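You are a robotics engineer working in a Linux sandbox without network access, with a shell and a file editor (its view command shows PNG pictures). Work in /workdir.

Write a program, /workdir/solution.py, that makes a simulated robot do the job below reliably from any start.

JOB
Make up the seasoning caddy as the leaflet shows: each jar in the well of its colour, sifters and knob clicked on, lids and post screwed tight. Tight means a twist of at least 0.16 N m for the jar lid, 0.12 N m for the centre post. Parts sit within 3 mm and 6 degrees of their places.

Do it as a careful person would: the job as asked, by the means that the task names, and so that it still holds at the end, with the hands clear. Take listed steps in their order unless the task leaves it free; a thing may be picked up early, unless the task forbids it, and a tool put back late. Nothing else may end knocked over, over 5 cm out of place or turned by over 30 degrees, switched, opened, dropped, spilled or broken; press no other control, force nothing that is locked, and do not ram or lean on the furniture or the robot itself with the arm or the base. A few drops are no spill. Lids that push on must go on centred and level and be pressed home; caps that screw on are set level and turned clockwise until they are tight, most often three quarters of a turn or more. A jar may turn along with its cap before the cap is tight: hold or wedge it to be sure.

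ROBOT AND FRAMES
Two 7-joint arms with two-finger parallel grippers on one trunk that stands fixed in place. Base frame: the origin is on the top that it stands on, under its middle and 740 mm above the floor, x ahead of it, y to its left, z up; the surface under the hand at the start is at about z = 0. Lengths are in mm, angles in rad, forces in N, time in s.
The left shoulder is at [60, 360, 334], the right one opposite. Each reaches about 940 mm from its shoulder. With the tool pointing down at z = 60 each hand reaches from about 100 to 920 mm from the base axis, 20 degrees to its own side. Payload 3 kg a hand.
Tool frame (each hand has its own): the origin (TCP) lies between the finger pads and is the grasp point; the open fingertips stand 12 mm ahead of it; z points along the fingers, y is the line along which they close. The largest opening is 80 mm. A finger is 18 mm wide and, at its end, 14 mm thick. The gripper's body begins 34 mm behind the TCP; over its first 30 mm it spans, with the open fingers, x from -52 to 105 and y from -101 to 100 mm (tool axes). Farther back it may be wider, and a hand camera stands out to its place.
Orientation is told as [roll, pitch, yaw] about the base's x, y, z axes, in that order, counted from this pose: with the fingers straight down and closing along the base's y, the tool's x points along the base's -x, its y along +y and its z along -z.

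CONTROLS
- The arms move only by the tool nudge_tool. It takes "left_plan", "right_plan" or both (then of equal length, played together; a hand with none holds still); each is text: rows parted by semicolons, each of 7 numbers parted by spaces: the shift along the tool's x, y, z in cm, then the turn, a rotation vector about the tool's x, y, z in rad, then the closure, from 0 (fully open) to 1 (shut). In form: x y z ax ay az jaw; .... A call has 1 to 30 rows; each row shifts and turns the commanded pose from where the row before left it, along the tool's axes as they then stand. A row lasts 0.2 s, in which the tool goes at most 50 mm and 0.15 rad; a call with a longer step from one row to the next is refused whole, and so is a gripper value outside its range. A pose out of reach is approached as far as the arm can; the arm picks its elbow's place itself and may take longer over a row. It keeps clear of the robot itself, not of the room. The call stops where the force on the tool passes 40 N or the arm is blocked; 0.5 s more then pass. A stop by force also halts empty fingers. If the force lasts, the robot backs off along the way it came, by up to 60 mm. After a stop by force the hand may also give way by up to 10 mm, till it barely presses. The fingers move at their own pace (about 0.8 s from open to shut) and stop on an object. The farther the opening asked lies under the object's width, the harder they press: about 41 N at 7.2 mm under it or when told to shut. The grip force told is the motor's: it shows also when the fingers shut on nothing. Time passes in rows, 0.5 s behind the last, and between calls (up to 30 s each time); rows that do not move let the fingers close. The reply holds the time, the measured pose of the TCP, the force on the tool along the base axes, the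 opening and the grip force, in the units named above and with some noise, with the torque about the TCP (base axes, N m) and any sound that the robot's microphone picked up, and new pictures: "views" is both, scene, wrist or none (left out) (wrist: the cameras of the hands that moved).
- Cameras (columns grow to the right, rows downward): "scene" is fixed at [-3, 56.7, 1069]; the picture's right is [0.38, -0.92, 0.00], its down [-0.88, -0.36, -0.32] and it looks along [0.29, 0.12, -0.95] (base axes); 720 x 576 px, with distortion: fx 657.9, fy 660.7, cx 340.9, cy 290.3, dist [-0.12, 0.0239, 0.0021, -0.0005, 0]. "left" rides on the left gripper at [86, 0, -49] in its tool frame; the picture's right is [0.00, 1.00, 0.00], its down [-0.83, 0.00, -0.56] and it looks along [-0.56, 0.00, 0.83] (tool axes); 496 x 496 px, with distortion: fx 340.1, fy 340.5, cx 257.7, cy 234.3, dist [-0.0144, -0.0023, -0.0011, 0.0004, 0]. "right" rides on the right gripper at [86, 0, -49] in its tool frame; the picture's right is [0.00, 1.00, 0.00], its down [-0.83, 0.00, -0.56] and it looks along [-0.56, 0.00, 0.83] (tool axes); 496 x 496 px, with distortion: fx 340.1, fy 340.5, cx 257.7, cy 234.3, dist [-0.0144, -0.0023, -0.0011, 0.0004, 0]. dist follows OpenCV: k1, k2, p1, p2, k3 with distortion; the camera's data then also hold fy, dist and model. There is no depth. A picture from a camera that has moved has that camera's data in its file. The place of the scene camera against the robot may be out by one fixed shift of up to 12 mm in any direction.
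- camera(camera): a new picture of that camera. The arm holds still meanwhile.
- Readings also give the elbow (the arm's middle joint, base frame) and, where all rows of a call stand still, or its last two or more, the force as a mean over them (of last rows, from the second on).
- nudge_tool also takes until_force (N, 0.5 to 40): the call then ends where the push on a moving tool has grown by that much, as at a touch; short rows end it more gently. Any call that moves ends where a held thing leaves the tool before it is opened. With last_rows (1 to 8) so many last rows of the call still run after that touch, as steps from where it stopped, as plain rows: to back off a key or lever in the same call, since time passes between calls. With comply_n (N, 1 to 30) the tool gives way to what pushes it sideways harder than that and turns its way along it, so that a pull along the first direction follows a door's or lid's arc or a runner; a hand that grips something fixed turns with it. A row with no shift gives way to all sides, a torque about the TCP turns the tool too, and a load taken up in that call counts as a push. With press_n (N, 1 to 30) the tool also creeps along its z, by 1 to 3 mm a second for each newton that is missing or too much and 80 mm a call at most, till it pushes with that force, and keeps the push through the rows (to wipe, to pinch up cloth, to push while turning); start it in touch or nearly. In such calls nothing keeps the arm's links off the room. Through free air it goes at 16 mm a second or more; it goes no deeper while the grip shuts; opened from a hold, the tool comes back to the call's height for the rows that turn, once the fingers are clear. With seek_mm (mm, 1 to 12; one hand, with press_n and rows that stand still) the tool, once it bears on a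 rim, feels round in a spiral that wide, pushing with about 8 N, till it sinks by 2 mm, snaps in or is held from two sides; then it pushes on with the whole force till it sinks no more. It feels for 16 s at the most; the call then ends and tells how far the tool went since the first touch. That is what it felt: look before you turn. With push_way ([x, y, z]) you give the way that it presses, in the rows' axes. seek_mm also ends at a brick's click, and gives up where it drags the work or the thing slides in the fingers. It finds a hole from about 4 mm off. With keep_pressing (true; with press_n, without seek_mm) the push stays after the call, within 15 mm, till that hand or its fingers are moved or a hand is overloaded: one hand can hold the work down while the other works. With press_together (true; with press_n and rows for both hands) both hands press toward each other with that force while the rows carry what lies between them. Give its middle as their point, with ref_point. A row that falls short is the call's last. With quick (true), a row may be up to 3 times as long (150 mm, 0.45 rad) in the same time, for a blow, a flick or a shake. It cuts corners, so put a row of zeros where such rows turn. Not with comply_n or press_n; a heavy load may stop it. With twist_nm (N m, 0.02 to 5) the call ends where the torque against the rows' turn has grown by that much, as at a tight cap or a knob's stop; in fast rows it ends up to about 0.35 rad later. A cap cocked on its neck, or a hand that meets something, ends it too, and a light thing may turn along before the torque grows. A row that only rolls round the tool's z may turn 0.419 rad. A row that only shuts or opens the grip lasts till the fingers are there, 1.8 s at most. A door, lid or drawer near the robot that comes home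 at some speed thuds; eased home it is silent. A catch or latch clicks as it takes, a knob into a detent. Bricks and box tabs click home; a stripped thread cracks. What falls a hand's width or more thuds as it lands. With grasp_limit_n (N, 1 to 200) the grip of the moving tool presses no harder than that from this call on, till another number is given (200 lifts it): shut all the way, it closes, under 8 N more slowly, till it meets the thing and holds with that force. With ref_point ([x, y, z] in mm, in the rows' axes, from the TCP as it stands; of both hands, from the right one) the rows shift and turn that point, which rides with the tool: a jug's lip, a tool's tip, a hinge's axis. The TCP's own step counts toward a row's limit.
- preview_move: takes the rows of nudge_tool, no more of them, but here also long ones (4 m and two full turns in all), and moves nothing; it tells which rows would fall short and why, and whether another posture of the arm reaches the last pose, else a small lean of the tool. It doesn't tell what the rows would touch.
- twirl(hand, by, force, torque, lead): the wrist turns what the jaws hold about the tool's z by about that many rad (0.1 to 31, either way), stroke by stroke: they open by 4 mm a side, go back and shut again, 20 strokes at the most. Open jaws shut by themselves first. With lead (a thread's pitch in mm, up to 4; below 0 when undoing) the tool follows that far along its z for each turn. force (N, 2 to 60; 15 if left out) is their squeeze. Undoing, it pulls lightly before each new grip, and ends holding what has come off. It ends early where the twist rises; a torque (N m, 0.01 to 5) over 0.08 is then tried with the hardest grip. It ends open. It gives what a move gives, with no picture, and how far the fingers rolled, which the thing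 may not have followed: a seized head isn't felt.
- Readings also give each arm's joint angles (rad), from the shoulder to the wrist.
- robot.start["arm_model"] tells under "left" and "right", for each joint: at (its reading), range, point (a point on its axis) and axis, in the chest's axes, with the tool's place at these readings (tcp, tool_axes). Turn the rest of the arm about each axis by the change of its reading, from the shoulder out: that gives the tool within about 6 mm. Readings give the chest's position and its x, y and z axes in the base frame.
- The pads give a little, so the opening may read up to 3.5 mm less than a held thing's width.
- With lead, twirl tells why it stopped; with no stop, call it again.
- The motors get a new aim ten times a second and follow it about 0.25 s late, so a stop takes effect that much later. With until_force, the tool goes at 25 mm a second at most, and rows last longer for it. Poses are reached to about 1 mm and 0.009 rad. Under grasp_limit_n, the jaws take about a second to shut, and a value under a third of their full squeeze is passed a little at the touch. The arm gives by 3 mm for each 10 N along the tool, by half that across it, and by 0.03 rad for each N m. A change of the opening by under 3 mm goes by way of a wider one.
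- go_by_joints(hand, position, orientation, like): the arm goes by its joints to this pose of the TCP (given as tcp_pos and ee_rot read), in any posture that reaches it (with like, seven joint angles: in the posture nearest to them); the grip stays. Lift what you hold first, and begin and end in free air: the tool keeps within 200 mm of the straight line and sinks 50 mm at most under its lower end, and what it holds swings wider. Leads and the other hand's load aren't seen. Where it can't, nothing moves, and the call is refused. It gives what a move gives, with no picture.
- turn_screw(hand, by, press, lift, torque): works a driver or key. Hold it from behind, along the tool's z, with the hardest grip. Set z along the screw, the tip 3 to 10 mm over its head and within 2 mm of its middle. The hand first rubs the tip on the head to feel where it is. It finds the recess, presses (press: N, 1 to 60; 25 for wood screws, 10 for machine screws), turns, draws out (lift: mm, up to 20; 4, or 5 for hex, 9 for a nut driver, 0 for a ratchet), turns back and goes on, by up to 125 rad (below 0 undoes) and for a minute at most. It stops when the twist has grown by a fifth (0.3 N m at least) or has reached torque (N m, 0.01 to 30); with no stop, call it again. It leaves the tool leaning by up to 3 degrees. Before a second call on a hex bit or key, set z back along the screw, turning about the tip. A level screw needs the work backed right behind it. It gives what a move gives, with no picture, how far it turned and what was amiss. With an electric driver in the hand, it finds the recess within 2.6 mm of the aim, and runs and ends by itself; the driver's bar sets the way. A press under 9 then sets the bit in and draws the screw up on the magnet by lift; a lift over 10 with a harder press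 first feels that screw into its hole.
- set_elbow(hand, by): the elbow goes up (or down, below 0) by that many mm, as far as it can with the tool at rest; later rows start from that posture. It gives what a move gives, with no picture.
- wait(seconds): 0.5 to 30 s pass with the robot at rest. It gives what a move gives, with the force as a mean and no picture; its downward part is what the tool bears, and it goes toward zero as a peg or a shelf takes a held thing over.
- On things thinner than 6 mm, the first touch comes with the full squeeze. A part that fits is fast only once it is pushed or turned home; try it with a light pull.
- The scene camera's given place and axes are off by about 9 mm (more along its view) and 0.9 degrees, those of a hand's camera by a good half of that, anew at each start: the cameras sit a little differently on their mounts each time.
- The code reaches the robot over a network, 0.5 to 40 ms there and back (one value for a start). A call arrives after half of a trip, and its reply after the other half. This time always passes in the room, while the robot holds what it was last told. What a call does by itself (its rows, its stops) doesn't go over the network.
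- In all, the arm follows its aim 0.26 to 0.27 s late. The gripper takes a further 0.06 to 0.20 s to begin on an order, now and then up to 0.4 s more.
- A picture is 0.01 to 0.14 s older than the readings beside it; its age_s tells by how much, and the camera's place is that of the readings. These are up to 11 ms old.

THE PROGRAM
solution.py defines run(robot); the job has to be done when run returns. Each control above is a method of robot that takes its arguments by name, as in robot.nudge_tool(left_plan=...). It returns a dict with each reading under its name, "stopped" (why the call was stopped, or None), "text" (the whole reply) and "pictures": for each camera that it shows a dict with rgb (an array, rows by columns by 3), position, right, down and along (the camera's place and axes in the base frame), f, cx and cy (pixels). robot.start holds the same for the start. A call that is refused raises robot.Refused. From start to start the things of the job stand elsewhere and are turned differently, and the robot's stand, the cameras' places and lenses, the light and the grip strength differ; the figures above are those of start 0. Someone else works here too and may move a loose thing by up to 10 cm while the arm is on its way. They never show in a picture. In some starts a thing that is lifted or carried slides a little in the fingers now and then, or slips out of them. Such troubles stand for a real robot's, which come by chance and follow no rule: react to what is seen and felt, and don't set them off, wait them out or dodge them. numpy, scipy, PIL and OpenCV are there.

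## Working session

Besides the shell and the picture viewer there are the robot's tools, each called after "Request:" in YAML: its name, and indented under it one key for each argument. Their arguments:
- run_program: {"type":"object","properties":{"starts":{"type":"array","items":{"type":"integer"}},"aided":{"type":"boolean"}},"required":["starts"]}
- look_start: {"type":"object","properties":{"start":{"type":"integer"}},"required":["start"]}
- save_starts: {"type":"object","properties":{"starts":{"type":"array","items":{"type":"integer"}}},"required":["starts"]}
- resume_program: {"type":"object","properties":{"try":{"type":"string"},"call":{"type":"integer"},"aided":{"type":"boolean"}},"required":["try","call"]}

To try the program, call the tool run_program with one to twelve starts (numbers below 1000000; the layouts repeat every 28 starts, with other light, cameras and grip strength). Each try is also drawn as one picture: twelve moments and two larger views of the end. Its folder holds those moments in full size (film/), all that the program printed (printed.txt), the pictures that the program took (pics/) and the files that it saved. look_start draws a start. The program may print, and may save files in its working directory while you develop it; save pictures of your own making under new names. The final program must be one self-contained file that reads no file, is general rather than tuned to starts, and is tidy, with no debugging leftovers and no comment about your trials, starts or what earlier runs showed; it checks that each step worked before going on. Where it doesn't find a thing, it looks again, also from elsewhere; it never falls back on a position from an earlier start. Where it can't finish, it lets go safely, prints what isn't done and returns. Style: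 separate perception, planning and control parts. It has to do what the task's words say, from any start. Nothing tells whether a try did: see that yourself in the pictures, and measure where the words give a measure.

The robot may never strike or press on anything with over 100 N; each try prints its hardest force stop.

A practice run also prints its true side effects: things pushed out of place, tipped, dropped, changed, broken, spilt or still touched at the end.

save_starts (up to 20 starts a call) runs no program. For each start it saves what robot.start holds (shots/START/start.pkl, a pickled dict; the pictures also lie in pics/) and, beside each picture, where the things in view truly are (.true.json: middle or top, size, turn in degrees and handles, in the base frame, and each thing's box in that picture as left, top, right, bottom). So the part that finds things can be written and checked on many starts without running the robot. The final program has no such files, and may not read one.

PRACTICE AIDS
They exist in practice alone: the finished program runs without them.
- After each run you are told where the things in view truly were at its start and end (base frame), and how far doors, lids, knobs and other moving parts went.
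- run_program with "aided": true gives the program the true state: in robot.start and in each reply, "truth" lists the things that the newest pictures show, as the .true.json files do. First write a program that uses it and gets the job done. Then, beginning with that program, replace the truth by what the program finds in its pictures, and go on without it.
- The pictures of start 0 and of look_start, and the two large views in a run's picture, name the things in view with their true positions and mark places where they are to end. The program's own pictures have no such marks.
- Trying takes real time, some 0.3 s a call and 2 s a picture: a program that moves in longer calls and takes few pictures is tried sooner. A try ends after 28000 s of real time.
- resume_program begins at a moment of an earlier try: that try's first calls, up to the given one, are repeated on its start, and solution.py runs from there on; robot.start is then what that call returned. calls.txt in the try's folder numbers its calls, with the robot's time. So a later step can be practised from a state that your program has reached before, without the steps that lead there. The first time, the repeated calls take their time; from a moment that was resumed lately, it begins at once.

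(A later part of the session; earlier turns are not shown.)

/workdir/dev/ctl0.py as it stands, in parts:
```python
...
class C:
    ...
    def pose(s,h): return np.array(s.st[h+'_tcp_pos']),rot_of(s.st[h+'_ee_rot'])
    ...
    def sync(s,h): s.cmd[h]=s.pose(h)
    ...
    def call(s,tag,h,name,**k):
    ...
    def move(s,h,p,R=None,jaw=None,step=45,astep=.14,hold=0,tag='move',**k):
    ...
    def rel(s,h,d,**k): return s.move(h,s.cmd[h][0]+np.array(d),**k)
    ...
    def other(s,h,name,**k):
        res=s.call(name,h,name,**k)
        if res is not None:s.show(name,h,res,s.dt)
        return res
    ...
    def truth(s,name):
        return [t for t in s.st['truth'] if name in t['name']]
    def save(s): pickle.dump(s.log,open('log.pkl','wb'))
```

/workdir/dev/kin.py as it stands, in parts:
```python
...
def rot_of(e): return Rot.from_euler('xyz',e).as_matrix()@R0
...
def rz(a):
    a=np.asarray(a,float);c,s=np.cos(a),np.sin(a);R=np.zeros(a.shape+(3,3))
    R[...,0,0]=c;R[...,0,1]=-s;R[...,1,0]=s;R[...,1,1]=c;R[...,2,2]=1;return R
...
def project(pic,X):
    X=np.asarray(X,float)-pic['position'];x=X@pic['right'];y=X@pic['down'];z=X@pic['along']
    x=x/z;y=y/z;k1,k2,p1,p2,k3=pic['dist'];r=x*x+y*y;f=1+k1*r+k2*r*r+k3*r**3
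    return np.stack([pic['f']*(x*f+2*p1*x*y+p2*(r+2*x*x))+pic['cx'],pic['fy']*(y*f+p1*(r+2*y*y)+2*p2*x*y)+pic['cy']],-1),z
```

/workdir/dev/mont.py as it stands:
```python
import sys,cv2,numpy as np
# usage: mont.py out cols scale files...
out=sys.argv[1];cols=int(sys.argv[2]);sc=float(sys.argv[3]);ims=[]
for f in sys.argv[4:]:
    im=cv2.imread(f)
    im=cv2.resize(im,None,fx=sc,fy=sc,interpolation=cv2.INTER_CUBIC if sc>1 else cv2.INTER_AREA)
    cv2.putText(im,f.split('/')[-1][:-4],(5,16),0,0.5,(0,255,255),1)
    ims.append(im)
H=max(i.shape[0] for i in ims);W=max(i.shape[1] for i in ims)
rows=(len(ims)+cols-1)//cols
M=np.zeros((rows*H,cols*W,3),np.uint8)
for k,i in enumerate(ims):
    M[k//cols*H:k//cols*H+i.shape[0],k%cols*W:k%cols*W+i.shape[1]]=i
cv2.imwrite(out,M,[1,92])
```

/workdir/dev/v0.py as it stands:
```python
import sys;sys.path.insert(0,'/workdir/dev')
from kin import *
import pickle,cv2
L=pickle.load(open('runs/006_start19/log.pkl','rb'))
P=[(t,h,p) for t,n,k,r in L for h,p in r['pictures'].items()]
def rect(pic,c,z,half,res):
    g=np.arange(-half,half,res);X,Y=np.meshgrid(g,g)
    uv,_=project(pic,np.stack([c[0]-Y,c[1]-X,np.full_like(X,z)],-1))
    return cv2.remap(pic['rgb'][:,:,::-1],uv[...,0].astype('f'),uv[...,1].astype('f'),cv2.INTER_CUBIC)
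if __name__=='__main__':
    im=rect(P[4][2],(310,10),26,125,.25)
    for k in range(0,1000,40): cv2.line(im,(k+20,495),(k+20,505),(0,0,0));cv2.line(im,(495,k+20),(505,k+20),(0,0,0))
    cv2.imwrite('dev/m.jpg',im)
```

View /workdir/dev/m.jpg

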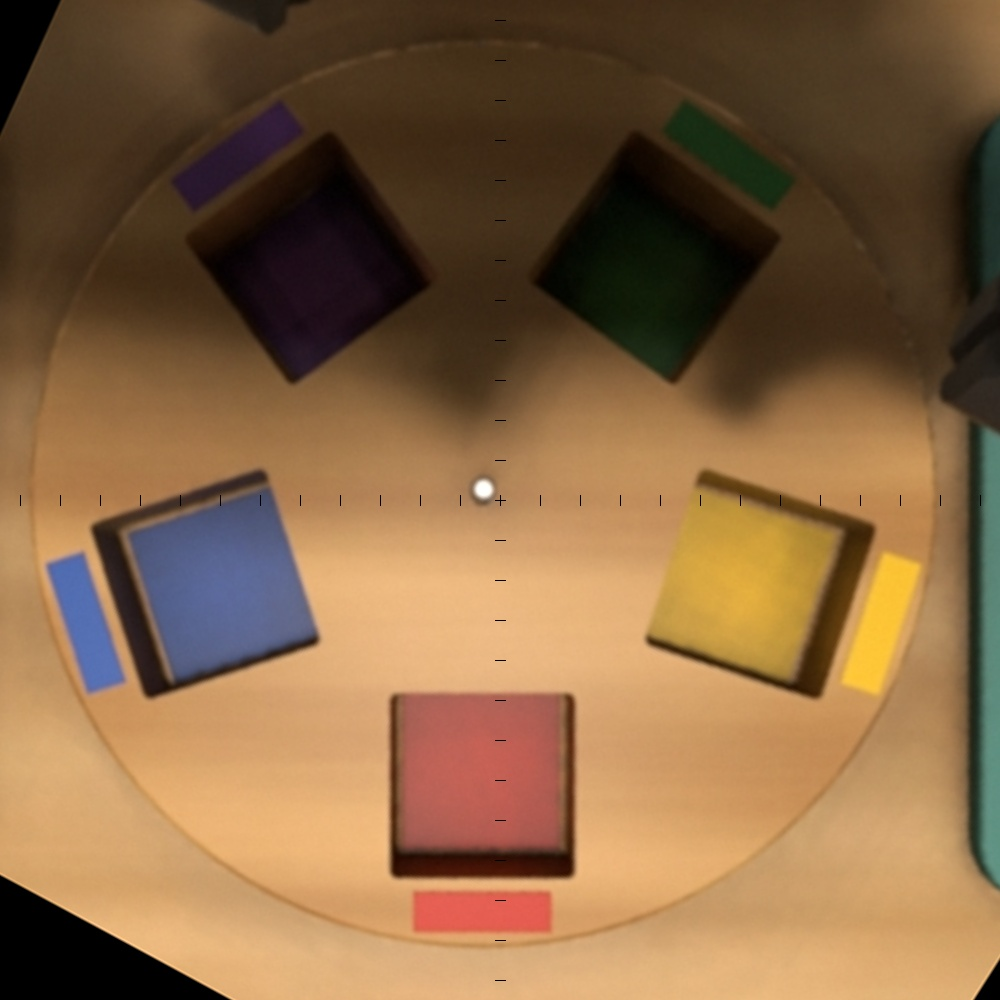

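```bash
cd /workdir; cat > dev/v1.py <<'E'
from v0 import *
from scipy.optimize import least_squares
from scipy.ndimage import gaussian_filter1d
np.set_printoptions(precision=3,suppress=True,linewidth=170)
def corr(pic,d):
    Rc=np.stack([pic['right'],pic['down'],pic['along']],1);u,_,vt=np.linalg.svd(Rc);Rc=u@vt
    R=Rc@Rot.from_rotvec(d[3:]).as_matrix()
    return dict(pic,position=pic['position']+Rc@d[:3],right=R[:,0],down=R[:,1],along=R[:,2])
def model(g):
    x,y,yaw,z,rw,hw,rt,ht,wt,zt=g;Pn=[];T=[]
    for k in range(5):
        R=rz(yaw+k*2*np.pi/5)
        for c,a,b,n1,n2,zz in [(rw,hw,hw,6,6,z),(rt,ht,wt,2,6,z+zt)]:
            for s in(-1,1):
                for t in np.linspace(-.75,.75,n2): Pn.append(R@[c+s*a,t*b,zz]+[x,y,0]);T.append(R[:,1])
                for t in np.linspace(-.75,.75,n1) if n1>2 else(-.3,.3): Pn.append(R@[c+t*a,s*b,zz]+[x,y,0]);T.append(R[:,0])
    return np.array(Pn),np.array(T)
def edges(pic,X,T,reach):
    uv,_=project(pic,X);t=project(pic,X+T)[0]-uv;t/=np.linalg.norm(t,axis=1)[:,None];n=t[:,::-1]*[1,-1]
    s=np.arange(-reach-2,reach+2.01,.5);im=pic['rgb'].astype('f');pr=0
    for o in(-1.5,0,1.5):
        q=uv[:,None]+n[:,None]*s[None,:,None]+t[:,None]*o
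        pr=pr+cv2.remap(im,q[...,0].astype('f'),q[...,1].astype('f'),cv2.INTER_CUBIC)/3
    g=np.linalg.norm(gaussian_filter1d(pr,1.2,axis=1,order=1,mode='nearest'),axis=2)/(pr.mean((1,2))[:,None]+10)
    w=np.exp(-.5*(s/reach*1.2)**2)*(abs(s)<=reach);pk=(g>=np.roll(g,1,1))&(g>=np.roll(g,-1,1))
    k=np.clip(np.argmax(g*w*pk,1),1,len(s)-2);i=np.arange(len(k));a,b,c=g[i,k-1],g[i,k],g[i,k+1]
    off=s[k]+.25*(a-c)/np.minimum(a-2*b+c,-1e-9)
    return uv+n*off[:,None],n,(b>.03)&(abs(off)<reach)
if __name__=='__main__':
    V=[(h,p) for t,h,p in P if t.startswith('caddy')]
    x=np.r_[310,10,np.pi,26,73,23,104.5,5,17,0,np.zeros(12)]
    cam=lambda x,h,p:corr(p,x[10:16] if h=='left' else x[16:22])
    for it,reach in enumerate([10,10,6,4,3,2,2,2]):
        X,T=model(x[:10]);M=[edges(cam(x,h,p),X,T,reach) for h,p in V]
        free=np.r_[0:3,10:22] if it<3 else np.arange(22)
        def res(v,sep=False):
            y=x.copy();y[free]=v;X,_=model(y[:10])
            r=[(((project(cam(y,h,p),X)[0]-m)*n).sum(1))[ok] for (h,p),(m,n,ok) in zip(V,M)]
            return r if sep else np.concatenate(r)
        s=least_squares(res,x[free],loss='cauchy',f_scale=reach/6,x_scale='jac');x[free]=s.x
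        print(reach,x,np.median(abs(s.fun)))
    print([round(float(np.median(abs(r))),2) for r in res(x,True)])
    for (h,p),(m,n,ok) in zip(V,M):
        def r1(v):
            y=x.copy();y[:4]+=v;return ((project(cam(y,h,p),model(y[:10])[0])[0]-m)*n).sum(1)[ok]
        s=least_squares(r1,np.zeros(4),loss='cauchy',f_scale=.3);print(h,s.x,np.median(abs(s.fun)))
    pickle.dump(x,open('dev/cal19.pkl','wb'))
E
cd dev; ln -sfn ../runs runs; ln -sfn . dev; time python3 v1.py
```

```text
10 [309.581   9.868   3.126  26.     73.     23.    104.5     5.     17.      0.     -5.098   1.192  -0.825   0.005   0.001   0.015  -4.072   5.784  -3.343   0.01    0.005
   0.014] 0.4105051841285791
10 [309.542   9.854   3.129  26.     73.     23.    104.5     5.     17.      0.     -5.19    1.228  -0.972   0.005   0.001   0.012  -3.722   5.597  -3.666   0.009   0.003
   0.01 ] 0.39754820204469005
6 [309.548   9.832   3.129  26.     73.     23.    104.5     5.     17.      0.     -5.203   1.273  -0.695   0.005   0.001   0.012  -3.687   5.195  -3.596   0.007   0.003
   0.01 ] 0.3456342049480048
4 [309.553   9.829   3.138  27.981  71.927  22.785 102.89    5.003  16.959   0.281  -5.748   0.512   1.19   -0.      0.004   0.004  -3.993   4.379  -1.753   0.002   0.005
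   0.002] 0.19374510866112188
3 [309.56    9.848   3.138  27.975  71.958  22.796 102.929   4.994  16.963   0.319  -5.625   0.586   1.087  -0.      0.003   0.004  -4.077   4.351  -1.862   0.002   0.005
   0.002] 0.18230464240662736
2 [309.577   9.875   3.136  27.954  71.965  22.799 102.94    4.993  16.966   0.32   -5.541   0.597   1.085  -0.      0.003   0.005  -4.056   4.39   -1.862   0.002   0.005
   0.003] 0.1782754858861772
2 [309.577   9.876   3.136  27.954  71.963  22.798 102.936   4.993  16.965   0.316  -5.539   0.592   1.093  -0.      0.003   0.005  -4.059   4.392  -1.853   0.002   0.005
   0.003] 0.17624526333165755
2 [309.578   9.876   3.136  27.955  71.961  22.798 102.934   4.993  16.965   0.314  -5.537   0.586   1.099  -0.      0.003   0.005  -4.058   4.397  -1.848   0.002   0.005
   0.003] 0.1775382792670523
[0.13, 0.12, 0.2, 0.26, 0.17, 0.19, 0.19, 0.16, 0.66, 0.13, 0.13]
left [-0.001 -0.149 -0.    -0.137] 0.09571449631186768
left [0.058 0.083 0.    0.088] 0.09974319153432425
left [-0.053  0.219  0.    -0.021] 0.10401464099775753
left [ 0.391  0.111 -0.    -0.098] 0.12351347275360643
left [ 0.163  0.046  0.    -0.053] 0.10887256350177674
left [ 0.094  0.169  0.    -0.038] 0.1418767052641165
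right [-0.034 -0.219 -0.    -0.024] 0.10422102971427823
right [-0.176 -0.013 -0.     0.036] 0.11382254855025534
right [-0.722 -0.063 -0.     0.067] 0.0896205642452362
right [-0.023 -0.174  0.    -0.06 ] 0.08008279406579337
right [ 0.021 -0.003 -0.    -0.018] 0.11851058592004603
real	0m6.346s
user	0m9.950s
sys	0m0.149s
```

```bash
cd /workdir; cat > dev/t3.py <<'E'
import sys;sys.path.insert(0,'/workdir/dev')
from kin import *
import pickle,cv2
ims=[]
for s,h in [(3,'right'),(8,'right'),(10,'right'),(24,'right'),(20,'right'),(1,'left')]:
    d=pickle.load(open(f'shots/{s}/start.pkl','rb'));pic=d['pictures']['scene'];im=pic['rgb'][:,:,::-1].copy()
    p=np.array(d[h+'_tcp_pos']);R=rot_of(d[h+'_ee_rot'])
    c,z=project(pic,p+R@[20,0,-50]);w=150*pic['f']/z;k=240/w
    M=np.array([[k,0,240-k*c[0]],[0,k,240-k*c[1]]]);im=cv2.warpAffine(im,M,(480,480),flags=cv2.INTER_CUBIC)
    def L(a,b,col):
        u=(project(pic,p+np.array([a,b])@R.T)[0]-c)*k+240;cv2.line(im,tuple(int(x) for x in u[0]),tuple(int(x) for x in u[1]),col,1)
    for (x0,x1,y,zz,col) in [(-52,105,101,-34,(0,0,255)),(-32,32,101,-34,(0,255,0)),(-9,9,54,12,(255,255,0))]:
        L([x0,-y,zz],[x0,y,zz],col);L([x1,-y,zz],[x1,y,zz],col);L([x0,y,zz],[x1,y,zz],col);L([x0,-y,zz],[x1,-y,zz],col)
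    L([86,0,-49],[86,0,-45],(0,255,255))
    ims.append(im)
cv2.imwrite('dev/m.jpg',np.vstack([np.hstack(ims[:3]),np.hstack(ims[3:])]))
E
python3 dev/t3.py
```

```text
(no output)
```

View /workdir/dev/m.jpg

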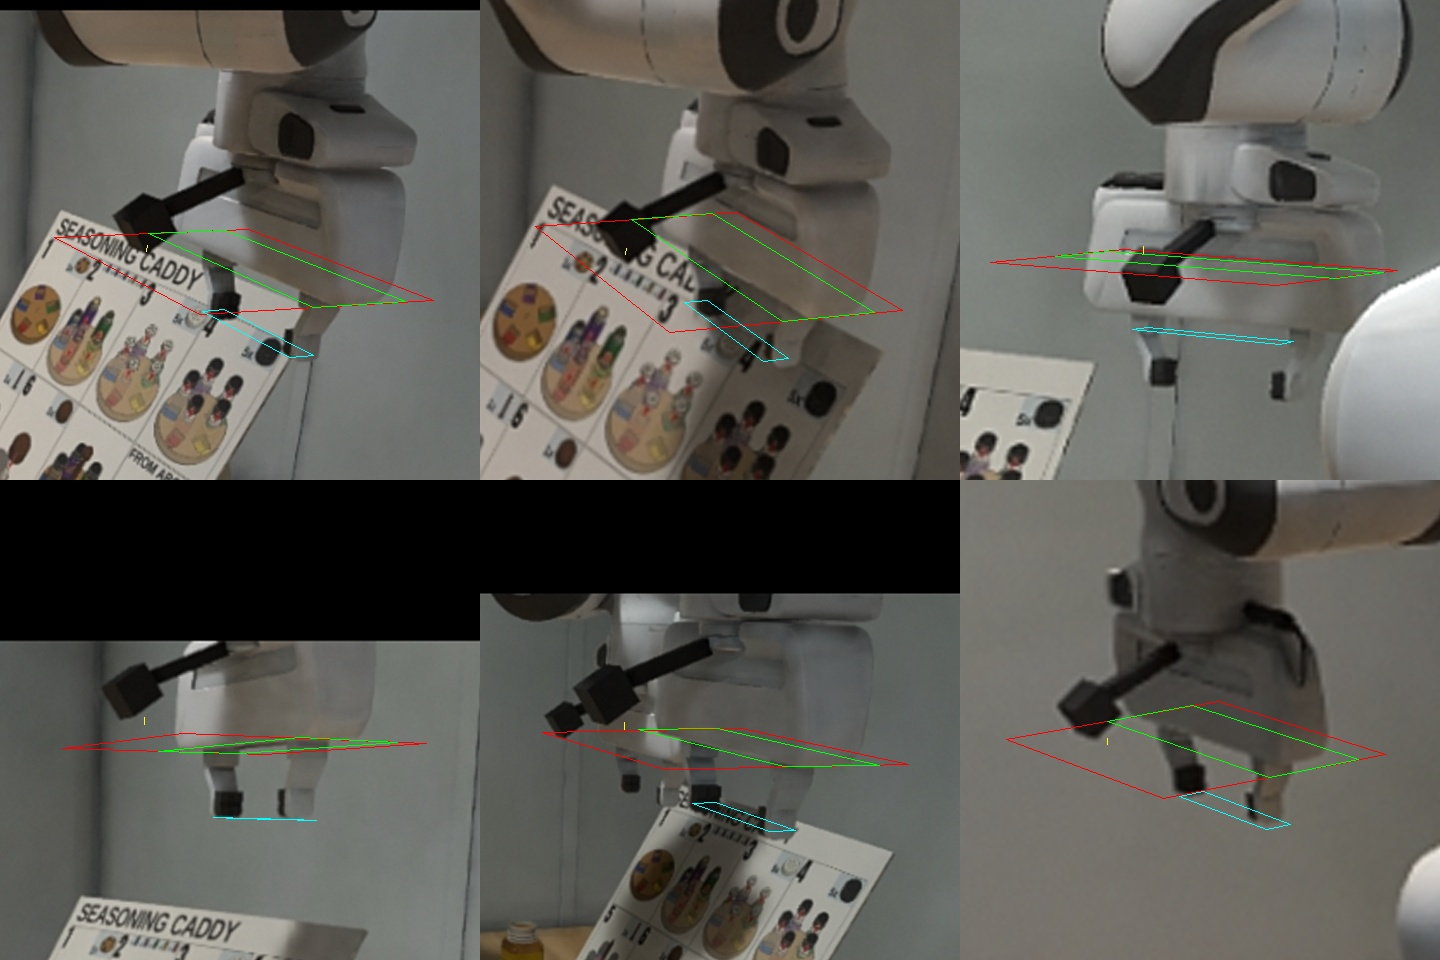

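```bash
cd /workdir; cat >> dev/ctl0.py <<'E'
    def exact(s,h,p,R=None,tol=.4,n=3,views='none',**k):
        p=np.array(p,float)
        if R is None:R=s.cmd[h][1]
        R=np.array(R,float)
        if R.ndim==1:R=rot_of(R)
        s.move(h,p,R,hold=1,**k)
        for i in range(n):
            pm,Rm=s.pose(h)
            if np.linalg.norm(p-pm)<tol:break
            s.move(h,s.cmd[h][0]+(p-pm)*.8,hold=1,tag='  corr')
        if views!='none':s.call('pic',h,'camera',camera=h)
    def grip(s,h,jaw,**k): return s.move(h,s.cmd[h][0],jaw=jaw,tag='grip',**k)
    def T(s,name):
        for t in s.truth(name):print('   TRUTH',t)
E
cat > solution.py <<'E'
import sys;sys.path.insert(0,'/workdir/dev')
from ctl0 import *
J=lambda w:1-w/80
def run(robot):
    c=C(robot);h='right'
    c.move('left',[400,480,330],[0,0,0])
    c.move(h,[330,100,260],[0,0,0])
    y=np.radians(-29)
    c.move(h,[256,213,170],[0,0,y],jaw=J(62),hold=2,views='wrist')
    c.exact(h,[256,213,74],views='wrist')
    c.grip(h,1,views='wrist')
    c.rel(h,[0,0,60],hold=2,views='wrist')
    c.other(h,'wait',seconds=1)
    W=np.array([309.6-72,9.9+.4,0])
    c.move(h,W+[0,0,134],[0,0,-0.005])
    c.exact(h,W+[0,0,100],views='wrist')
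    c.rel(h,[0,0,-35],until_force=5,step=5,tag='down',views='wrist')
    c.T('paprika')
    c.grip(h,J(60));c.rel(h,[0,0,90],hold=2,views='both');c.T('paprika')
    # sifter
    c.move(h,[330,-120,170],[0,0,0])
    c.move(h,[345,-225,120],[0,0,.6],jaw=J(64),hold=2,views='wrist')
    c.exact(h,[345,-225,23],views='wrist')
    c.grip(h,1,views='wrist')
    c.rel(h,[0,0,60],hold=2,views='wrist')
    c.move(h,[330,-120,140]);c.move(h,[370,-165,60]);c.rel(h,[0,0,-45],until_force=3,step=5);c.grip(h,J(64));c.rel(h,[0,0,100],hold=2,views='wrist')
    c.move('left',[400,250,300],[0,0,0]);c.move('left',[380,60,200],[0,0,-1])
    c.move(h,[380,-330,200],[0,0,0])
    c.move('left',[330,-140,140],[0,0,-1.2])
    c.move('left',[236,-181,100],[0,0,-1.2],jaw=J(56),hold=2,views='wrist')
    h='left'
    c.exact(h,[236,-181,26])
    c.rel(h,[0,0,-10],until_force=3,step=2,tag='touch');c.rel(h,[0,0,1.5],views='wrist')
    c.grip(h,1,views='wrist')
    c.rel(h,[0,0,110],hold=2,views='wrist')
    c.exact(h,W+[0,0,135],[0,0,-.8],views='wrist')
    c.exact(h,W+[0,0,116],views='wrist')
    c.rel(h,[0,0,-15],until_force=4,step=2,tag='down',views='wrist')
    c.move(h,c.cmd[h][0],press_n=15,hold=6,tag='press15',views='wrist');c.sync(h)
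    c.move(h,c.cmd[h][0],press_n=28,hold=6,tag='press28',views='wrist');c.sync(h)
    c.grip(h,J(56));c.rel(h,[0,0,50],hold=2,views='both');c.T('sifter');c.T('paprika')
    c.move(h,[370,-165,150]);c.exact(h,[370,-165,23],jaw=J(64));c.grip(h,1);c.rel(h,[0,0,120],hold=2,views='wrist')
    c.exact(h,W+[0,0,140],[0,0,-.8],views='wrist')
    c.exact(h,W+[0,0,124],views='wrist')
    c.rel(h,[0,0,-25],until_force=4,step=2,tag='down',views='wrist');c.T('lid')
    c.other(h,'twirl',hand=h,by=10,force=20,torque=.22,lead=3);c.sync(h);c.jaw[h]=1-c.st[h+'_opening']/80
    c.rel(h,[0,0,50],hold=2,views='both');c.T('lid');c.T('paprika');c.T('caddy')
    c.save()
E
```

```text
(no output)
```

Request:
run_program:
  starts: [19]
  aided: true

```text
start 19: the program ran to its end; ended at 135 s after 80 calls; force stops 1, the hardest at 40 N; side effects: none; picture: runs/007_start19/film.png
truly, at the start (base frame, mm): caddy base middle [310.0, 10.0, 20.0], turned -90.0 degrees; paprika jar middle [256.0, 213.0, 56.0], turned 61.0 degrees; turmeric jar middle [111.0, 231.0, 48.0], turned -95.0 degrees; oregano jar middle [475.0, 332.0, 22.0], turned -57.0 degrees; garlic jar middle [241.0, 422.0, 56.0], turned -36.0 degrees; sifter middle [118.0, 53.0, 5.0], turned 106.0 degrees; jar lid middle [345.0, -225.0, 19.0], turned -88.0 degrees; sifter middle [50.0, -211.0, 5.0], turned 174.0 degrees; jar lid middle [405.0, -368.0, 19.0], turned -118.0 degrees; sifter middle [521.0, -217.0, 5.0], turned -115.0 degrees; jar lid middle [118.0, -207.0, 11.0], turned -63.0 degrees; sifter middle [236.0, -181.0, 13.0], turned 86.0 degrees; jar lid middle [422.0, -222.0, 18.0], turned -176.0 degrees; sifter middle [414.0, -500.0, 5.0], turned -98.0 degrees; jar lid middle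 [277.0, -336.0, 19.0], turned 159.0 degrees; centre post middle [220.0, 297.0, 77.0], turned -150.0 degrees
truly, at the end (base frame, mm): caddy base middle [310.0, 10.0, 20.0], turned -90.0 degrees; paprika jar middle [238.0, 10.0, 58.0], turned 90.0 degrees; turmeric jar middle [111.0, 231.0, 48.0], turned -95.0 degrees; oregano jar middle [475.0, 332.0, 22.0], turned -57.0 degrees; sifter middle [118.0, 53.0, 5.0], turned 106.0 degrees; jar lid middle [238.0, 10.0, 100.0], turned -179.0 degrees; sifter middle [50.0, -211.0, 5.0], turned 174.0 degrees; jar lid middle [404.0, -368.0, 19.0], turned -118.0 degrees; sifter middle [521.0, -217.0, 5.0], turned -115.0 degrees; jar lid middle [118.0, -207.0, 11.0], turned -63.0 degrees; jar lid middle [422.0, -222.0, 17.0], turned -176.0 degrees; sifter middle [414.0, -500.0, 5.0], turned -98.0 degrees; jar lid middle [276.0, -337.0, 19.0], turned 159.0 degrees; carrying knob middle [127.0, 133.0, 15.0], turned 4.0 degrees; teal cutting board middle [309.0, -285.0, 4.0], turned -90.0 degrees; seasoning caddy leaflet middle [569.0, 94.0, 133.0], turned -90.0 degrees
 [47.0, 47.0, 21.0], 'yaw': -88.0, 'tilt': 0, 'foot_top_z': [94.0, 116.0]}
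   TRUTH {'name': 'jar lid', 'centre': [404.0, -368.0, 19.0], 'size': [47.0, 47.0, 21.0], 'yaw': -118.0, 'tilt': 0, 'foot_top_z': [8.0, 29.0]}
   TRUTH {'name': 'jar lid', 'centre': [118.0, -207.0, 11.0], 'size': [47.0, 47.0, 21.0], 'yaw': -63.0, 'tilt': 0, 'foot_top_z': [0.0, 21.0]}
   TRUTH {'name': 'jar lid', 'centre': [422.0, -222.0, 17.0], 'size': [47.0, 47.0, 21.0], 'yaw': -176.0, 'tilt': 18, 'foot_top_z': [0.0, 35.0]}
   TRUTH {'name': 'jar lid', 'centre': [276.0, -337.0, 19.0], 'size': [47.0, 47.0, 21.0], 'yaw': 159.0, 'tilt': 0, 'foot_top_z': [8.0, 29.0]}
[twirl] t=133.9 real=46.1 left p=[238.1   9.8 106.2] e=[ 0.012 -0.003 -1.471] err=[ 0.1 -0.2 -4. ] [ 0.005 -0.011 -0.672] F=[0.3, -0.9, 0.4] T=[-0.02, 0.02, 0.02] op=70.3 gf=0.1 q=[ 0.553  0.051  0.529  2.754 -0.106  0.339 -0.291] stopped=the twist at the wrist rose to the torque asked for stops so far: 1, the hardest at 40 N fingers rolled: 7.871 strokes: 5 stopped: the twist at the wrist rose to the torque asked for
[move] t=135.2 real=3.6 left p=[237.7  10.1 156.9] e=[ 0.012 -0.003 -1.471] err=[-0.4  0.3  0.7] [0. 0. 0.] F=[-0.3, -0.3, -0.9] T=[0.0, 0.0, 0.02] op=70.3 gf=0.0 q=[ 0.583 -0.143  0.548  2.752  0.131  0.508 -0.461] stopped=None stops so far: 1, the hardest at 40 N
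   TRUTH {'name': 'jar lid', 'centre': [238.0, 10.0, 100.0], 'size': [47.0, 47.0, 21.0], 'yaw': -179.0, 'tilt': 0, 'foot_top_z': [89.0, 110.0]}
   TRUTH {'name': 'jar lid', 'centre': [404.0, -368.0, 19.0], 'size': [47.0, 47.0, 21.0], 'yaw': -118.0, 'tilt': 0, 'foot_top_z': [8.0, 29.0]}
   TRUTH {'name': 'jar lid', 'centre': [118.0, -207.0, 11.0], 'size': [47.0, 47.0, 21.0], 'yaw': -63.0, 'tilt': 0, 'foot_top_z': [0.0, 21.0]}
   TRUTH {'name': 'jar lid', 'centre': [422.0, -222.0, 17.0], 'size': [47.0, 47.0, 21.0], 'yaw': -176.0, 'tilt': 18, 'foot_top_z': [0.0, 35.0]}
   TRUTH {'name': 'jar lid', 'centre': [276.0, -337.0, 19.0], 'size': [47.0, 47.0, 21.0], 'yaw': 159.0, 'tilt': 0, 'foot_top_z': [8.0, 29.0]}
   TRUTH {'name': 'paprika jar', 'centre': [238.0, 10.0, 58.0], 'size': [44.0, 44.0, 96.0], 'yaw': 90.0, 'tilt': 0, 'foot_top_z': [10.0, 106.0]}
   TRUTH {'name': 'caddy base', 'centre': [310.0, 10.0, 20.0], 'size': [225.0, 226.0, 40.0], 'yaw': -90.0, 'tilt': 0, 'foot_top_z': [0.0, 40.0]}
   TRUTH {'name': 'seasoning caddy leaflet', 'centre': [569.0, 94.0, 133.0], 'size': [420.0, 193.0, 265.0], 'yaw': -90.0, 'tilt': 0, 'foot_top_z': [0.0, 265.0]}
```

```bash
cd /workdir; cat > dev/pp.sh <<'E'
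#!/bin/bash
# compact print of an experiment log
sed -E -e 's/ q=\[[^]]*\]//' -e 's/stops so far: [0-9]+, the hardest at [0-9]+ N//' -e 's/stopped=None//' -e 's/  +/ /g' -e "s/'size': \[[^]]*\], //" "$1"
E
chmod +x dev/pp.sh; dev/pp.sh runs/007_start19/printed.txt | grep -v "TRUTH.*\(sifter\|lid\)" | cut -c1-330; P=runs/007_start19/pics; python3 dev/mont.py dev/m.jpg 5 0.62 $(ls $P/0*.png $P/1*.png| grep -v "000_\|scene")
```

```text
[move] t=1.4 real=1.1 left p=[401.2 479.2 331.2] e=[-0.003 -0.002 0. ] err=[ 1.2 -0.8 1.2] [-0.003 -0.002 -0. ] F=[0.5, -0.3, 0.2] T=[0.0, 0.02, 0.01] op=80.1 gf=0.0 
[move] t=3.7 real=1.5 right p=[327.7 102.5 254.9] e=[-0.002 -0.002 0. ] err=[-2.3 2.5 -5.1] [-0.002 -0.002 -0. ] F=[-0.2, 0.6, 0.2] T=[0.05, -0.03, 0.0] op=79.9 gf=0.1 
[move] t=5.4 real=2.6 right p=[254. 212.7 165.8] e=[ 0. 0.002 -0.508] err=[-2. -0.3 -4.2] [ 0.001 0.002 -0.002] F=[0.2, 0.1, 0.3] T=[-0.02, 0.02, -0.05] op=61.9 gf=0.1 
[move] t=6.8 real=1.2 right p=[255.4 213.3 71.7] e=[ 0. 0.002 -0.508] err=[-0.6 0.3 -2.3] [ 0.001 0.002 -0.002] F=[0.1, 0.3, 0.1] T=[0.01, -0.02, -0.05] op=61.9 gf=0.1 
[ corr] t=7.7 real=1.0 right p=[256. 212.7 74.2] e=[ 0.002 0.002 -0.508] err=[-0.48 -0.06 -1.64] [ 0.003 0.001 -0.002] F=[1.0, 0.7, 1.0] T=[0.01, -0.02, -0.01] op=61.9 gf=0.1 
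[grip] t=9.4 real=3.1 right p=[255.7 212.9 74. ] e=[ 0.002 0.002 -0.508] err=[-0.78 0.14 -1.84] [ 0.003 0.001 -0.002] F=[0.2, -0.7, -0.3] T=[0.0, -0.02, 0.02] op=43.5 gf=40.3 
[move] t=10.7 real=2.9 right p=[254.3 213.7 133. ] e=[ 0.002 0.002 -0.508] err=[-2.18 0.94 -2.84] [ 0.003 0.001 -0.002] F=[-0.3, -0.7, -0.7] T=[-0.01, -0.03, 0.01] op=43.5 gf=39.7 
[wait] t=12.3 real=1.7 right p=[254.2 213.8 133. ] e=[ 0.002 0.002 -0.508] err=[-2.28 1.04 -2.84] [ 0.003 0.001 -0.002] F=[0.6, -0.3, -1.2] T=[0.03, 0.03, -0.01] op=43.5 gf=40.1 
[move] t=13.8 real=2.1 right p=[239.5 8.7 134.3] e=[ 0.002 0. -0.007] err=[ 1.9 -1.6 0.3] [ 0.002 -0. -0.002] F=[-0.6, -0.2, -0.4] T=[-0.06, -0.03, 0.0] op=43.5 gf=40.1 
[move] t=14.7 real=1.2 right p=[239.8 8.4 101.3] e=[ 0. 0.002 -0.007] err=[ 2.2 -1.9 1.3] [ 0. 0.002 -0.002] F=[0.4, -0.3, -1.4] T=[0.0, -0.02, 0.0] op=43.5 gf=39.8 
[ corr] t=15.7 real=1.1 right p=[236.9 10.2 101. ] e=[ 0. 0.002 -0.007] err=[ 1.06 -1.62 2.04] [ 0. 0.002 -0.002] F=[-1.0, 0.2, -1.1] T=[0.02, 0.0, 0.02] op=43.5 gf=39.9 
[ corr] t=16.6 real=1.1 right p=[237.3 11.2 98.9] e=[ 0. 0.002 -0.007] err=[ 0.9 -0.7 0.74] [ 0. 0.002 -0.002] F=[-0.1, -0.2, -1.0] T=[-0.02, 0.0, -0.02] op=43.5 gf=39.9 
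[ corr] t=17.5 real=1.8 right p=[237. 10.2 99.7] e=[ 0. 0.002 -0.007] err=[ 0.36 -0.98 0.66] [ 0. 0.002 -0.002] F=[0.0, -0.5, -0.7] T=[0.0, 0.01, 0.01] op=43.5 gf=39.5 
[down] t=19.5 real=5.0 right p=[236.8 10.9 76. ] e=[ 0. 0.002 -0.007] err=[ 0.16 -0.28 11.96] [ 0. 0.002 -0.002] F=[-0.8, -1.4, 1.3] T=[-0.06, 0.02, 0.01] op=43.5 gf=40.0 stopped=stopped in row 7 (right hand): the force on the tool changed by as much as was asked; the commanded pose now lies on the row's line, as far along as th
 TRUTH {'name': 'paprika jar', 'centre': [237.0, 11.0, 58.0], 'yaw': 90.0, 'tilt': 0, 'foot_top_z': [10.0, 106.0]}
[grip] t=20.5 real=1.3 right p=[236.9 10.9 75.9] e=[ 0. 0.002 -0.007] err=[ 0.1 0. -0.1] [0. 0. 0.] F=[-1.1, -0.1, -0.1] T=[0.01, 0.04, -0.04] op=59.5 gf=0.0 
[move] t=22.0 real=3.2 right p=[237.3 12.3 166.9] e=[ 0. 0.002 -0.007] err=[0.5 1.4 0.9] [0. 0. 0.] F=[-0.3, 1.0, -0.5] T=[0.01, 0.02, 0.0] op=59.5 gf=0.0 
 TRUTH {'name': 'paprika jar', 'centre': [237.0, 11.0, 58.0], 'yaw': 90.0, 'tilt': 0, 'foot_top_z': [10.0, 106.0]}
[move] t=23.4 real=1.1 right p=[ 331. -119.7 171.9] e=[ 0.002 0.002 -0.003] err=[1. 0.3 1.9] [ 0.002 0.002 -0.003] F=[0.2, 0.1, 0.2] T=[-0.02, 0.0, -0.03] op=59.5 gf=0.2 
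[move] t=25.3 real=2.7 right p=[ 345.3 -221.9 120. ] e=[-0.002 -0.003 0.602] err=[0.3 3.1 0. ] [ 0. -0.004 0.002] F=[0.0, -0.5, 0.4] T=[0.0, 0.04, 0.02] op=63.7 gf=0.0 
[move] t=26.6 real=1.4 right p=[ 346.9 -223.7 24. ] e=[-0.002 -0.003 0.602] err=[1.9 1.3 1. ] [ 0. -0.004 0.002] F=[-0.6, -0.5, 0.5] T=[-0.03, 0.0, 0.03] op=63.7 gf=0.3 
[ corr] t=27.6 real=0.8 right p=[ 344.4 -224. 23. ] e=[-0.002 -0.003 0.601] err=[0.92 2.04 0.8 ] [ 0. -0.004 0.001] F=[0.0, -0.7, 0.4] T=[-0.02, -0.01, 0.0] op=63.7 gf=0.0 
[ corr] t=28.5 real=1.8 right p=[ 344.1 -225.4 23.1] e=[-0.002 -0.003 0.601] err=[0.14 1.44 0.9 ] [ 0. -0.004 0.001] F=[-0.5, 0.4, 0.0] T=[-0.01, -0.02, -0.01] op=63.7 gf=0.0 
[ corr] t=29.4 real=0.9 right p=[ 344.9 -225. 21.8] e=[-0.002 -0.003 0.601] err=[ 0.22 1.52 -0.32] [ 0. -0.004 0.001] F=[0.3, 0.2, -0.2] T=[0.05, 0.02, -0.01] op=63.7 gf=0.0 
[grip] t=31.0 real=3.8 right p=[ 344.8 -225.1 22.9] e=[-0.002 -0.003 0.601] err=[0.12 1.42 0.78] [ 0. -0.004 0.001] F=[-0.8, -1.8, 2.8] T=[-0.02, 0.02, -0.04] op=45.5 gf=39.8 
[move] t=32.4 real=3.6 right p=[ 345.5 -225.7 81.9] e=[-0.002 -0.003 0.601] err=[ 0.82 0.82 -0.22] [ 0. -0.004 0.001] F=[-0.2, 0.1, 0.6] T=[0.01, 0.0, 0.0] op=45.5 gf=39.7 
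[move] t=33.5 real=2.2 right p=[ 330.8 -118.8 136.7] e=[-0.002 -0.004 0.602] err=[ 0.8 1.2 -3.3] [ 0.001 -0.004 0.002] F=[-1.0, 0.3, -0.5] T=[0.01, 0.02, 0.03] op=45.5 gf=39.9 
[move] t=34.7 real=2.9 right p=[ 368.5 -163. 57.4] e=[-0.002 -0.003 0.6 ] err=[-1.5 2. -2.6] [ 0. -0.004 -0. ] F=[-0.2, -1.3, 0.6] T=[0.0, -0.03, 0.01] op=45.5 gf=40.2 
[move] t=37.2 real=4.5 right p=[ 369.8 -164.3 23. ] e=[-0.002 -0.003 0.6 ] err=[-0.2 0.7 8. ] [ 0. -0.004 -0. ] F=[-0.6, 0.3, -0.7] T=[0.02, -0.03, 0.03] op=45.5 gf=40.0 stopped=stopped in row 10 (right hand): the force on the tool changed by as much as was asked; the commanded pose now lies on the row's line, as far along as th
[grip] t=38.2 real=1.1 right p=[ 369.8 -164.3 22.9] e=[-0.002 -0.003 0.6 ] err=[ 0. 0. -0.1] [0. 0. 0.] F=[-0.1, 0.5, -0.3] T=[-0.01, 0.0, -0.01] op=63.4 gf=0.0 
[move] t=39.7 real=2.1 right p=[ 369.7 -164. 118.6] e=[-0.002 -0.003 0.6 ] err=[-0.1 0.3 -4.4] [0. 0. 0.] F=[0.1, -0.1, 0.0] T=[-0.01, 0.0, -0.01] op=63.4 gf=0.1 
[move] t=41.4 real=1.3 left p=[400.3 247.8 300.6] e=[0.003 0. 0.002] err=[ 0.3 -2.2 0.6] [0.003 0. 0.002] F=[-0.1, -0.3, 0.4] T=[0.04, 0.04, -0.03] op=80.1 gf=0.1 
[move] t=43.7 real=1.4 left p=[381. 58.7 202.8] e=[ 0.005 0. -1.002] err=[ 1. -1.3 2.8] [ 0.003 -0.004 -0.002] F=[1.2, -0.1, -1.0] T=[-0.02, -0.01, -0.02] op=80.1 gf=0.1 
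[move] t=45.2 real=1.1 right p=[ 378.9 -328.1 198.6] e=[0. 0.002 0.002] err=[-1.1 1.9 -1.4] [-0. 0.002 0.002] F=[0.0, -0.8, 0.0] T=[0.03, 0.01, -0.01] op=63.4 gf=0.0 
[move] t=46.8 real=1.8 left p=[ 332.7 -139.9 138.8] e=[ 0.004 0.007 -1.199] err=[ 2.7 0.1 -1.2] [ 0.008 -0.001 0.001] F=[0.3, -0.5, -0.7] T=[0.03, 0.03, 0.01] op=80.1 gf=0.1 
[move] t=48.3 real=2.3 left p=[ 237.2 -180.5 97.2] e=[-0.002 0. -1.199] err=[ 1.2 0.5 -2.8] [-0.001 0.002 0.001] F=[0.1, -0.5, -0.3] T=[-0.01, 0.01, -0.01] op=56.3 gf=0.0 
[move] t=49.5 real=0.9 left p=[ 238.2 -177.2 24.7] e=[-0.004 0. -1.199] err=[ 2.2 3.8 -1.3] [-0.001 0.004 0.001] F=[-0.2, -0.7, 0.2] T=[0.01, -0.02, 0.01] op=56.3 gf=0.2 
[ corr] t=50.4 real=0.7 left p=[ 236.7 -181.8 26.7] e=[-0.004 0. -1.199] err=[ 2.46 2.24 -0.34] [-0.001 0.004 0.001] F=[-0.2, 0.7, 0.1] T=[0.02, 0.01, 0.0] op=56.3 gf=0.0 
[ corr] t=51.3 real=1.4 left p=[ 236.8 -181.8 26.7] e=[-0.004 0. -1.199] err=[3.12 1.6 0.22] [-0.001 0.004 0.001] F=[0.3, 0.2, 0.8] T=[0.02, -0.03, -0.01] op=56.3 gf=0.1 
[ corr] t=52.3 real=0.7 left p=[ 234.8 -182.3 26.5] e=[-0.004 0. -1.199] err=[1.76 0.46 0.58] [-0.001 0.004 0.001] F=[0.3, -0.1, -0.9] T=[0.03, 0.0, -0.03] op=56.3 gf=0.1 
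[touch] t=53.9 real=3.9 left p=[ 235.6 -182.3 20.3] e=[-0.002 0. -1.199] err=[2.56 0.46 4.38] [-0.001 0.002 0.001] F=[0.5, 0.2, 0.7] T=[-0.02, -0.02, 0.01] op=56.3 gf=0.0 stopped=stopped in row 6 (left hand): the force on the tool changed by as much as was asked; the commanded pose now lies on the row's line, as far along as the
[move] t=54.7 real=3.3 left p=[ 235.3 -182.2 22.7] e=[-0.004 0. -1.199] err=[-0.3 0.1 0.9] [-0.001 0.002 0. ] F=[-0.4, 0.9, 0.1] T=[0.0, 0.03, 0.0] op=56.3 gf=0.1 
[grip] t=56.3 real=2.7 left p=[ 235.4 -182.2 22.6] e=[-0.004 0. -1.199] err=[-0.2 0.1 0.8] [-0.001 0.002 0. ] F=[0.7, 0.4, -0.5] T=[0.0, -0.01, 0.03] op=37.7 gf=40.4 
[move] t=57.9 real=3.2 left p=[ 232.6 -180.4 133.5] e=[-0.004 0. -1.199] err=[-3. 1.9 1.7] [-0.001 0.002 0. ] F=[0.0, -1.2, -0.3] T=[0.0, 0.0, -0.01] op=37.7 gf=39.7 
[move] t=59.6 real=2.8 left p=[237.1 9.2 137.2] e=[ 0.002 0. -0.803] err=[-0.5 -1.1 2.2] [ 0.001 -0.001 -0.003] F=[0.4, -0.7, -0.3] T=[0.04, -0.02, 0.0] op=37.7 gf=40.0 
[ corr] t=60.5 real=1.2 left p=[237.2 10.1 135.1] e=[ 0.002 -0.001 -0.803] err=[-0.8 -1.08 1.86] [ 0.001 -0.002 -0.003] F=[0.6, 0.0, 0.0] T=[0.01, 0.01, -0.01] op=37.7 gf=40.1 
[ corr] t=61.5 real=1.1 left p=[237.2 10.1 135.2] e=[ 0.002 -0.001 -0.803] err=[-1.12 -1.24 2.04] [ 0.001 -0.002 -0.003] F=[-0.2, 0.2, -0.3] T=[0.02, 0.0, 0.0] op=37.7 gf=40.2 
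[ corr] t=62.4 real=1.8 left p=[238.1 9.5 134.2] e=[ 0. -0.001 -0.803] err=[-0.54 -2. 1.2 ] [-0.001 -0.001 -0.003] F=[-0.4, 0.9, -0.5] T=[0.02, -0.03, -0.02] op=37.7 gf=39.6 
[move] t=63.4 real=1.4 left p=[236.4 8.6 116.7] e=[ 0. -0.001 -0.803] err=[-1.2 -1.7 0.7] [-0.001 -0.001 -0.003] F=[1.5, 0.4, -0.7] T=[0.0, 0.01, 0.03] op=37.7 gf=39.8 
[ corr] t=64.3 real=1.2 left p=[236.8 9.6 116.8] e=[ 0.002 -0.001 -0.803] err=[-1.76 -2.06 1.36] [ 0.001 -0.002 -0.003] F=[-0.1, 0.5, 0.7] T=[0.01, -0.01, -0.01] op=37.7 gf=39.7 
[ corr] t=65.2 real=1.3 left p=[237.8 10.3 115.6] e=[ 0.002 -0.001 -0.803] err=[-1.4 -1.92 0.8 ] [ 0.001 -0.002 -0.003] F=[0.0, -0.7, 0.1] T=[0.01, -0.02, 0.0] op=37.7 gf=39.9 
[ corr] t=66.2 real=1.3 left p=[237.8 10.4 116.8] e=[ 0.002 -0.001 -0.803] err=[-1.24 -1.82 1.68] [ 0.001 -0.002 -0.003] F=[0.7, -0.2, -0.3] T=[0.01, -0.01, -0.01] op=37.7 gf=39.6 
[down] t=67.5 real=3.0 left p=[238.7 10.4 113.1] e=[-0.003 -0.003 -0.803] err=[-0.34 -1.82 12.98] [-0.004 0. -0.003] F=[-0.4, -2.5, -0.1] T=[-0.15, 0.06, 0.03] op=37.7 gf=40.1 stopped=stopped in row 4 (left hand): the force on the tool changed by as much as was asked; the commanded pose now lies on the row's line, as far along a
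[press15] t=69.5 real=4.6 left p=[239.2 10.1 112.6] e=[ 0. -0.005 -0.801] err=[ 0.5 -0.3 -0.5] [ 0.001 -0.004 0.002] F=[-0.7, -0.2, 13.7] T=[0.03, -0.02, 0.0] op=37.5 gf=40.0 
[press28] t=71.4 real=4.3 left p=[239.1 9.8 112.3] e=[ 0. -0.009 -0.801] err=[-0.1 -0.3 -0.3] [-0.003 -0.003 -0. ] F=[-1.9, 2.7, 27.6] T=[0.04, 0.01, -0.05] op=37.5 gf=39.8 
[grip] t=72.9 real=2.1 left p=[239.2 10.1 112.4] e=[ 0. -0.007 -0.801] err=[0.1 0.3 0.1] [ 0.001 0.001 -0. ] F=[0.5, -0.1, 0.5] T=[0.0, 0.0, 0.0] op=56.3 gf=0.2 
[move] t=74.2 real=4.2 left p=[237.5 9.6 154.2] e=[ 0.001 0. -0.801] err=[-1.6 -0.2 -8.1] [0.007 0.006 0. ] F=[-0.4, 0.8, 0.1] T=[0.03, 0.02, -0.02] op=56.3 gf=0.0 
 TRUTH {'name': 'paprika jar', 'centre': [239.0, 10.0, 58.0], 'yaw': 90.0, 'tilt': 0, 'foot_top_z': [10.0, 106.0]}
[move] t=75.8 real=1.2 left p=[ 369.4 -165.3 140.3] e=[ 0.002 0.007 -0.801] err=[-0.6 -0.3 -9.7] [0.013 0.01 0. ] F=[-0.1, 0.1, -0.3] T=[0.01, 0.0, -0.02] op=56.3 gf=0.0 
[move] t=77.2 real=1.6 left p=[ 368.7 -163.4 20.4] e=[ 0.003 0.011 -0.799] err=[-1.3 1.6 -2.6] [0.016 0.012 0.002] F=[-0.8, 0.1, 1.5] T=[-0.02, 0.08, -0.01] op=64.3 gf=0.1 stopped=stopped in row 4 (left hand): the force on the tool passed its limit at 40 N (the readings are from after the stop); the commanded pose is now the mea
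[ corr] t=78.1 real=1.4 left p=[ 369.5 -164.8 21.5] e=[ 0.003 0.011 -0.799] err=[-0.24 -0.12 -0.98] [0. 0. 0.] F=[0.2, -0.5, 0.2] T=[0.04, 0.01, 0.0] op=64.3 gf=0.0 
[ corr] t=79.0 real=0.8 left p=[ 370.5 -165.1 22.9] e=[ 0.003 0.011 -0.799] err=[ 0.36 -0.26 -0.78] [0. 0. 0.] F=[-0.4, -0.1, -0.7] T=[0.04, -0.02, 0.0] op=64.3 gf=0.2 
[ corr] t=80.0 real=0.9 left p=[ 369.5 -164.7 23.8] e=[ 0.003 0.011 -0.799] err=[-0.24 0.06 0.04] [0. 0. 0.] F=[-0.2, -0.5, 0.3] T=[0.01, 0.01, -0.04] op=64.3 gf=0.1 
[grip] t=81.4 real=2.9 left p=[ 369.5 -164.7 23.7] e=[ 0.003 0.011 -0.799] err=[-0.24 0.06 -0.06] [0. 0. 0.] F=[-0.2, 0.3, 0.3] T=[-0.01, -0.02, -0.02] op=46.0 gf=39.1 
[move] t=83.0 real=3.8 left p=[ 368.1 -164.8 141.4] e=[ 0.003 0.011 -0.799] err=[-1.64 -0.04 -2.36] [0. 0. 0.] F=[-0.1, 0.1, -0.3] T=[0.0, -0.01, -0.03] op=46.0 gf=39.7 
[move] t=84.7 real=2.8 left p=[238.5 6.7 138. ] e=[ 0. -0.003 -0.799] err=[ 0.9 -3.6 -2. ] [-0.002 -0.002 0.001] F=[-1.0, -0.4, -0.5] T=[-0.01, 0.0, 0.0] op=46.0 gf=40.0 
[ corr] t=85.6 real=1.5 left p=[236.9 11.1 140.2] e=[ 0. -0.003 -0.799] err=[ 0.02 -2.08 -1.4 ] [-0.002 -0.002 0.001] F=[-0.5, 0.4, -0.1] T=[-0.02, 0.04, -0.02] op=46.0 gf=39.7 
[ corr] t=86.6 real=2.2 left p=[237.8 10.7 141.4] e=[ 0. -0.003 -0.799] err=[ 0.36 -1.84 -0.04] [-0.002 -0.002 0.001] F=[0.1, -0.5, 0.1] T=[0.01, -0.01, -0.03] op=46.0 gf=40.2 
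[ corr] t=87.5 real=3.7 left p=[237.6 11.3 140.9] e=[ 0. -0.003 -0.799] err=[ 0.32 -0.92 0.58] [-0.002 -0.002 0.001] F=[0.0, -0.6, -0.4] T=[0.02, -0.01, 0.01] op=46.0 gf=39.6 
[move] t=88.5 real=2.0 left p=[238.1 9.8 124.1] e=[ 0. -0.003 -0.799] err=[ 0.5 -0.5 0.1] [-0.002 -0.002 0.001] F=[-0.1, -0.2, 0.2] T=[0.03, 0.0, 0.01] op=46.0 gf=39.6 
[ corr] t=89.4 real=1.8 left p=[238.2 10.4 124. ] e=[ 0. -0.003 -0.799] err=[ 1. -0.3 0.08] [-0.002 -0.002 0.001] F=[-0.2, 0.0, 0.0] T=[-0.02, -0.03, -0.04] op=46.0 gf=39.7 
[ corr] t=90.3 real=1.7 left p=[237.2 10.9 123.9] e=[ 0. -0.003 -0.799] err=[ 0.48 0.28 -0.02] [-0.002 -0.002 0.001] F=[-0.2, 0.0, -0.1] T=[0.04, 0.02, -0.02] op=46.0 gf=39.4 
[ corr] t=91.2 real=1.8 left p=[238.4 10.7 124.1] e=[ 0. -0.003 -0.799] err=[1.36 0.56 0.1 ] [-0.002 -0.002 0.001] F=[0.2, -0.3, 0.5] T=[-0.04, -0.03, 0.02] op=46.0 gf=40.0 
[down] t=93.7 real=4.8 left p=[238. 10. 110.2] e=[ 0. -0.003 -0.799] err=[ 0.96 -0.14 11.2 ] [-0.002 -0.002 0.001] F=[0.0, 0.8, 0.9] T=[0.01, 0.0, 0.02] op=46.0 gf=39.6 stopped=stopped in row 9 (left hand): the force on the tool changed by as much as was asked; the commanded pose now lies on the row's line, as far along as the t
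[twirl] t=133.9 real=46.1 left p=[238.1 9.8 106.2] e=[ 0.012 -0.003 -1.471] err=[ 0.1 -0.2 -4. ] [ 0.005 -0.011 -0.672] F=[0.3, -0.9, 0.4] T=[-0.02, 0.02, 0.02] op=70.3 gf=0.1 stopped=the twist at the wrist rose to the torque asked for fingers rolled: 7.871 strokes: 5 stopped: the twist at the wrist rose to the torque asked for
[move] t=135.2 real=3.6 left p=[237.7 10.1 156.9] e=[ 0.012 -0.003 -1.471] err=[-0.4 0.3 0.7] [0. 0. 0.] F=[-0.3, -0.3, -0.9] T=[0.0, 0.0, 0.02] op=70.3 gf=0.0 
 TRUTH {'name': 'paprika jar', 'centre': [238.0, 10.0, 58.0], 'yaw': 90.0, 'tilt': 0, 'foot_top_z': [10.0, 106.0]}
 TRUTH {'name': 'caddy base', 'centre': [310.0, 10.0, 20.0], 'yaw': -90.0, 'tilt': 0, 'foot_top_z': [0.0, 40.0]}
 TRUTH {'name': 'seasoning caddy leaflet', 'centre': [569.0, 94.0, 133.0], 'yaw': -90.0, 'tilt': 0, 'foot_top_z': [0.0, 265.0]}ls: cannot access 'runs/007_start19/pics/1*.png': No such file or directory
```

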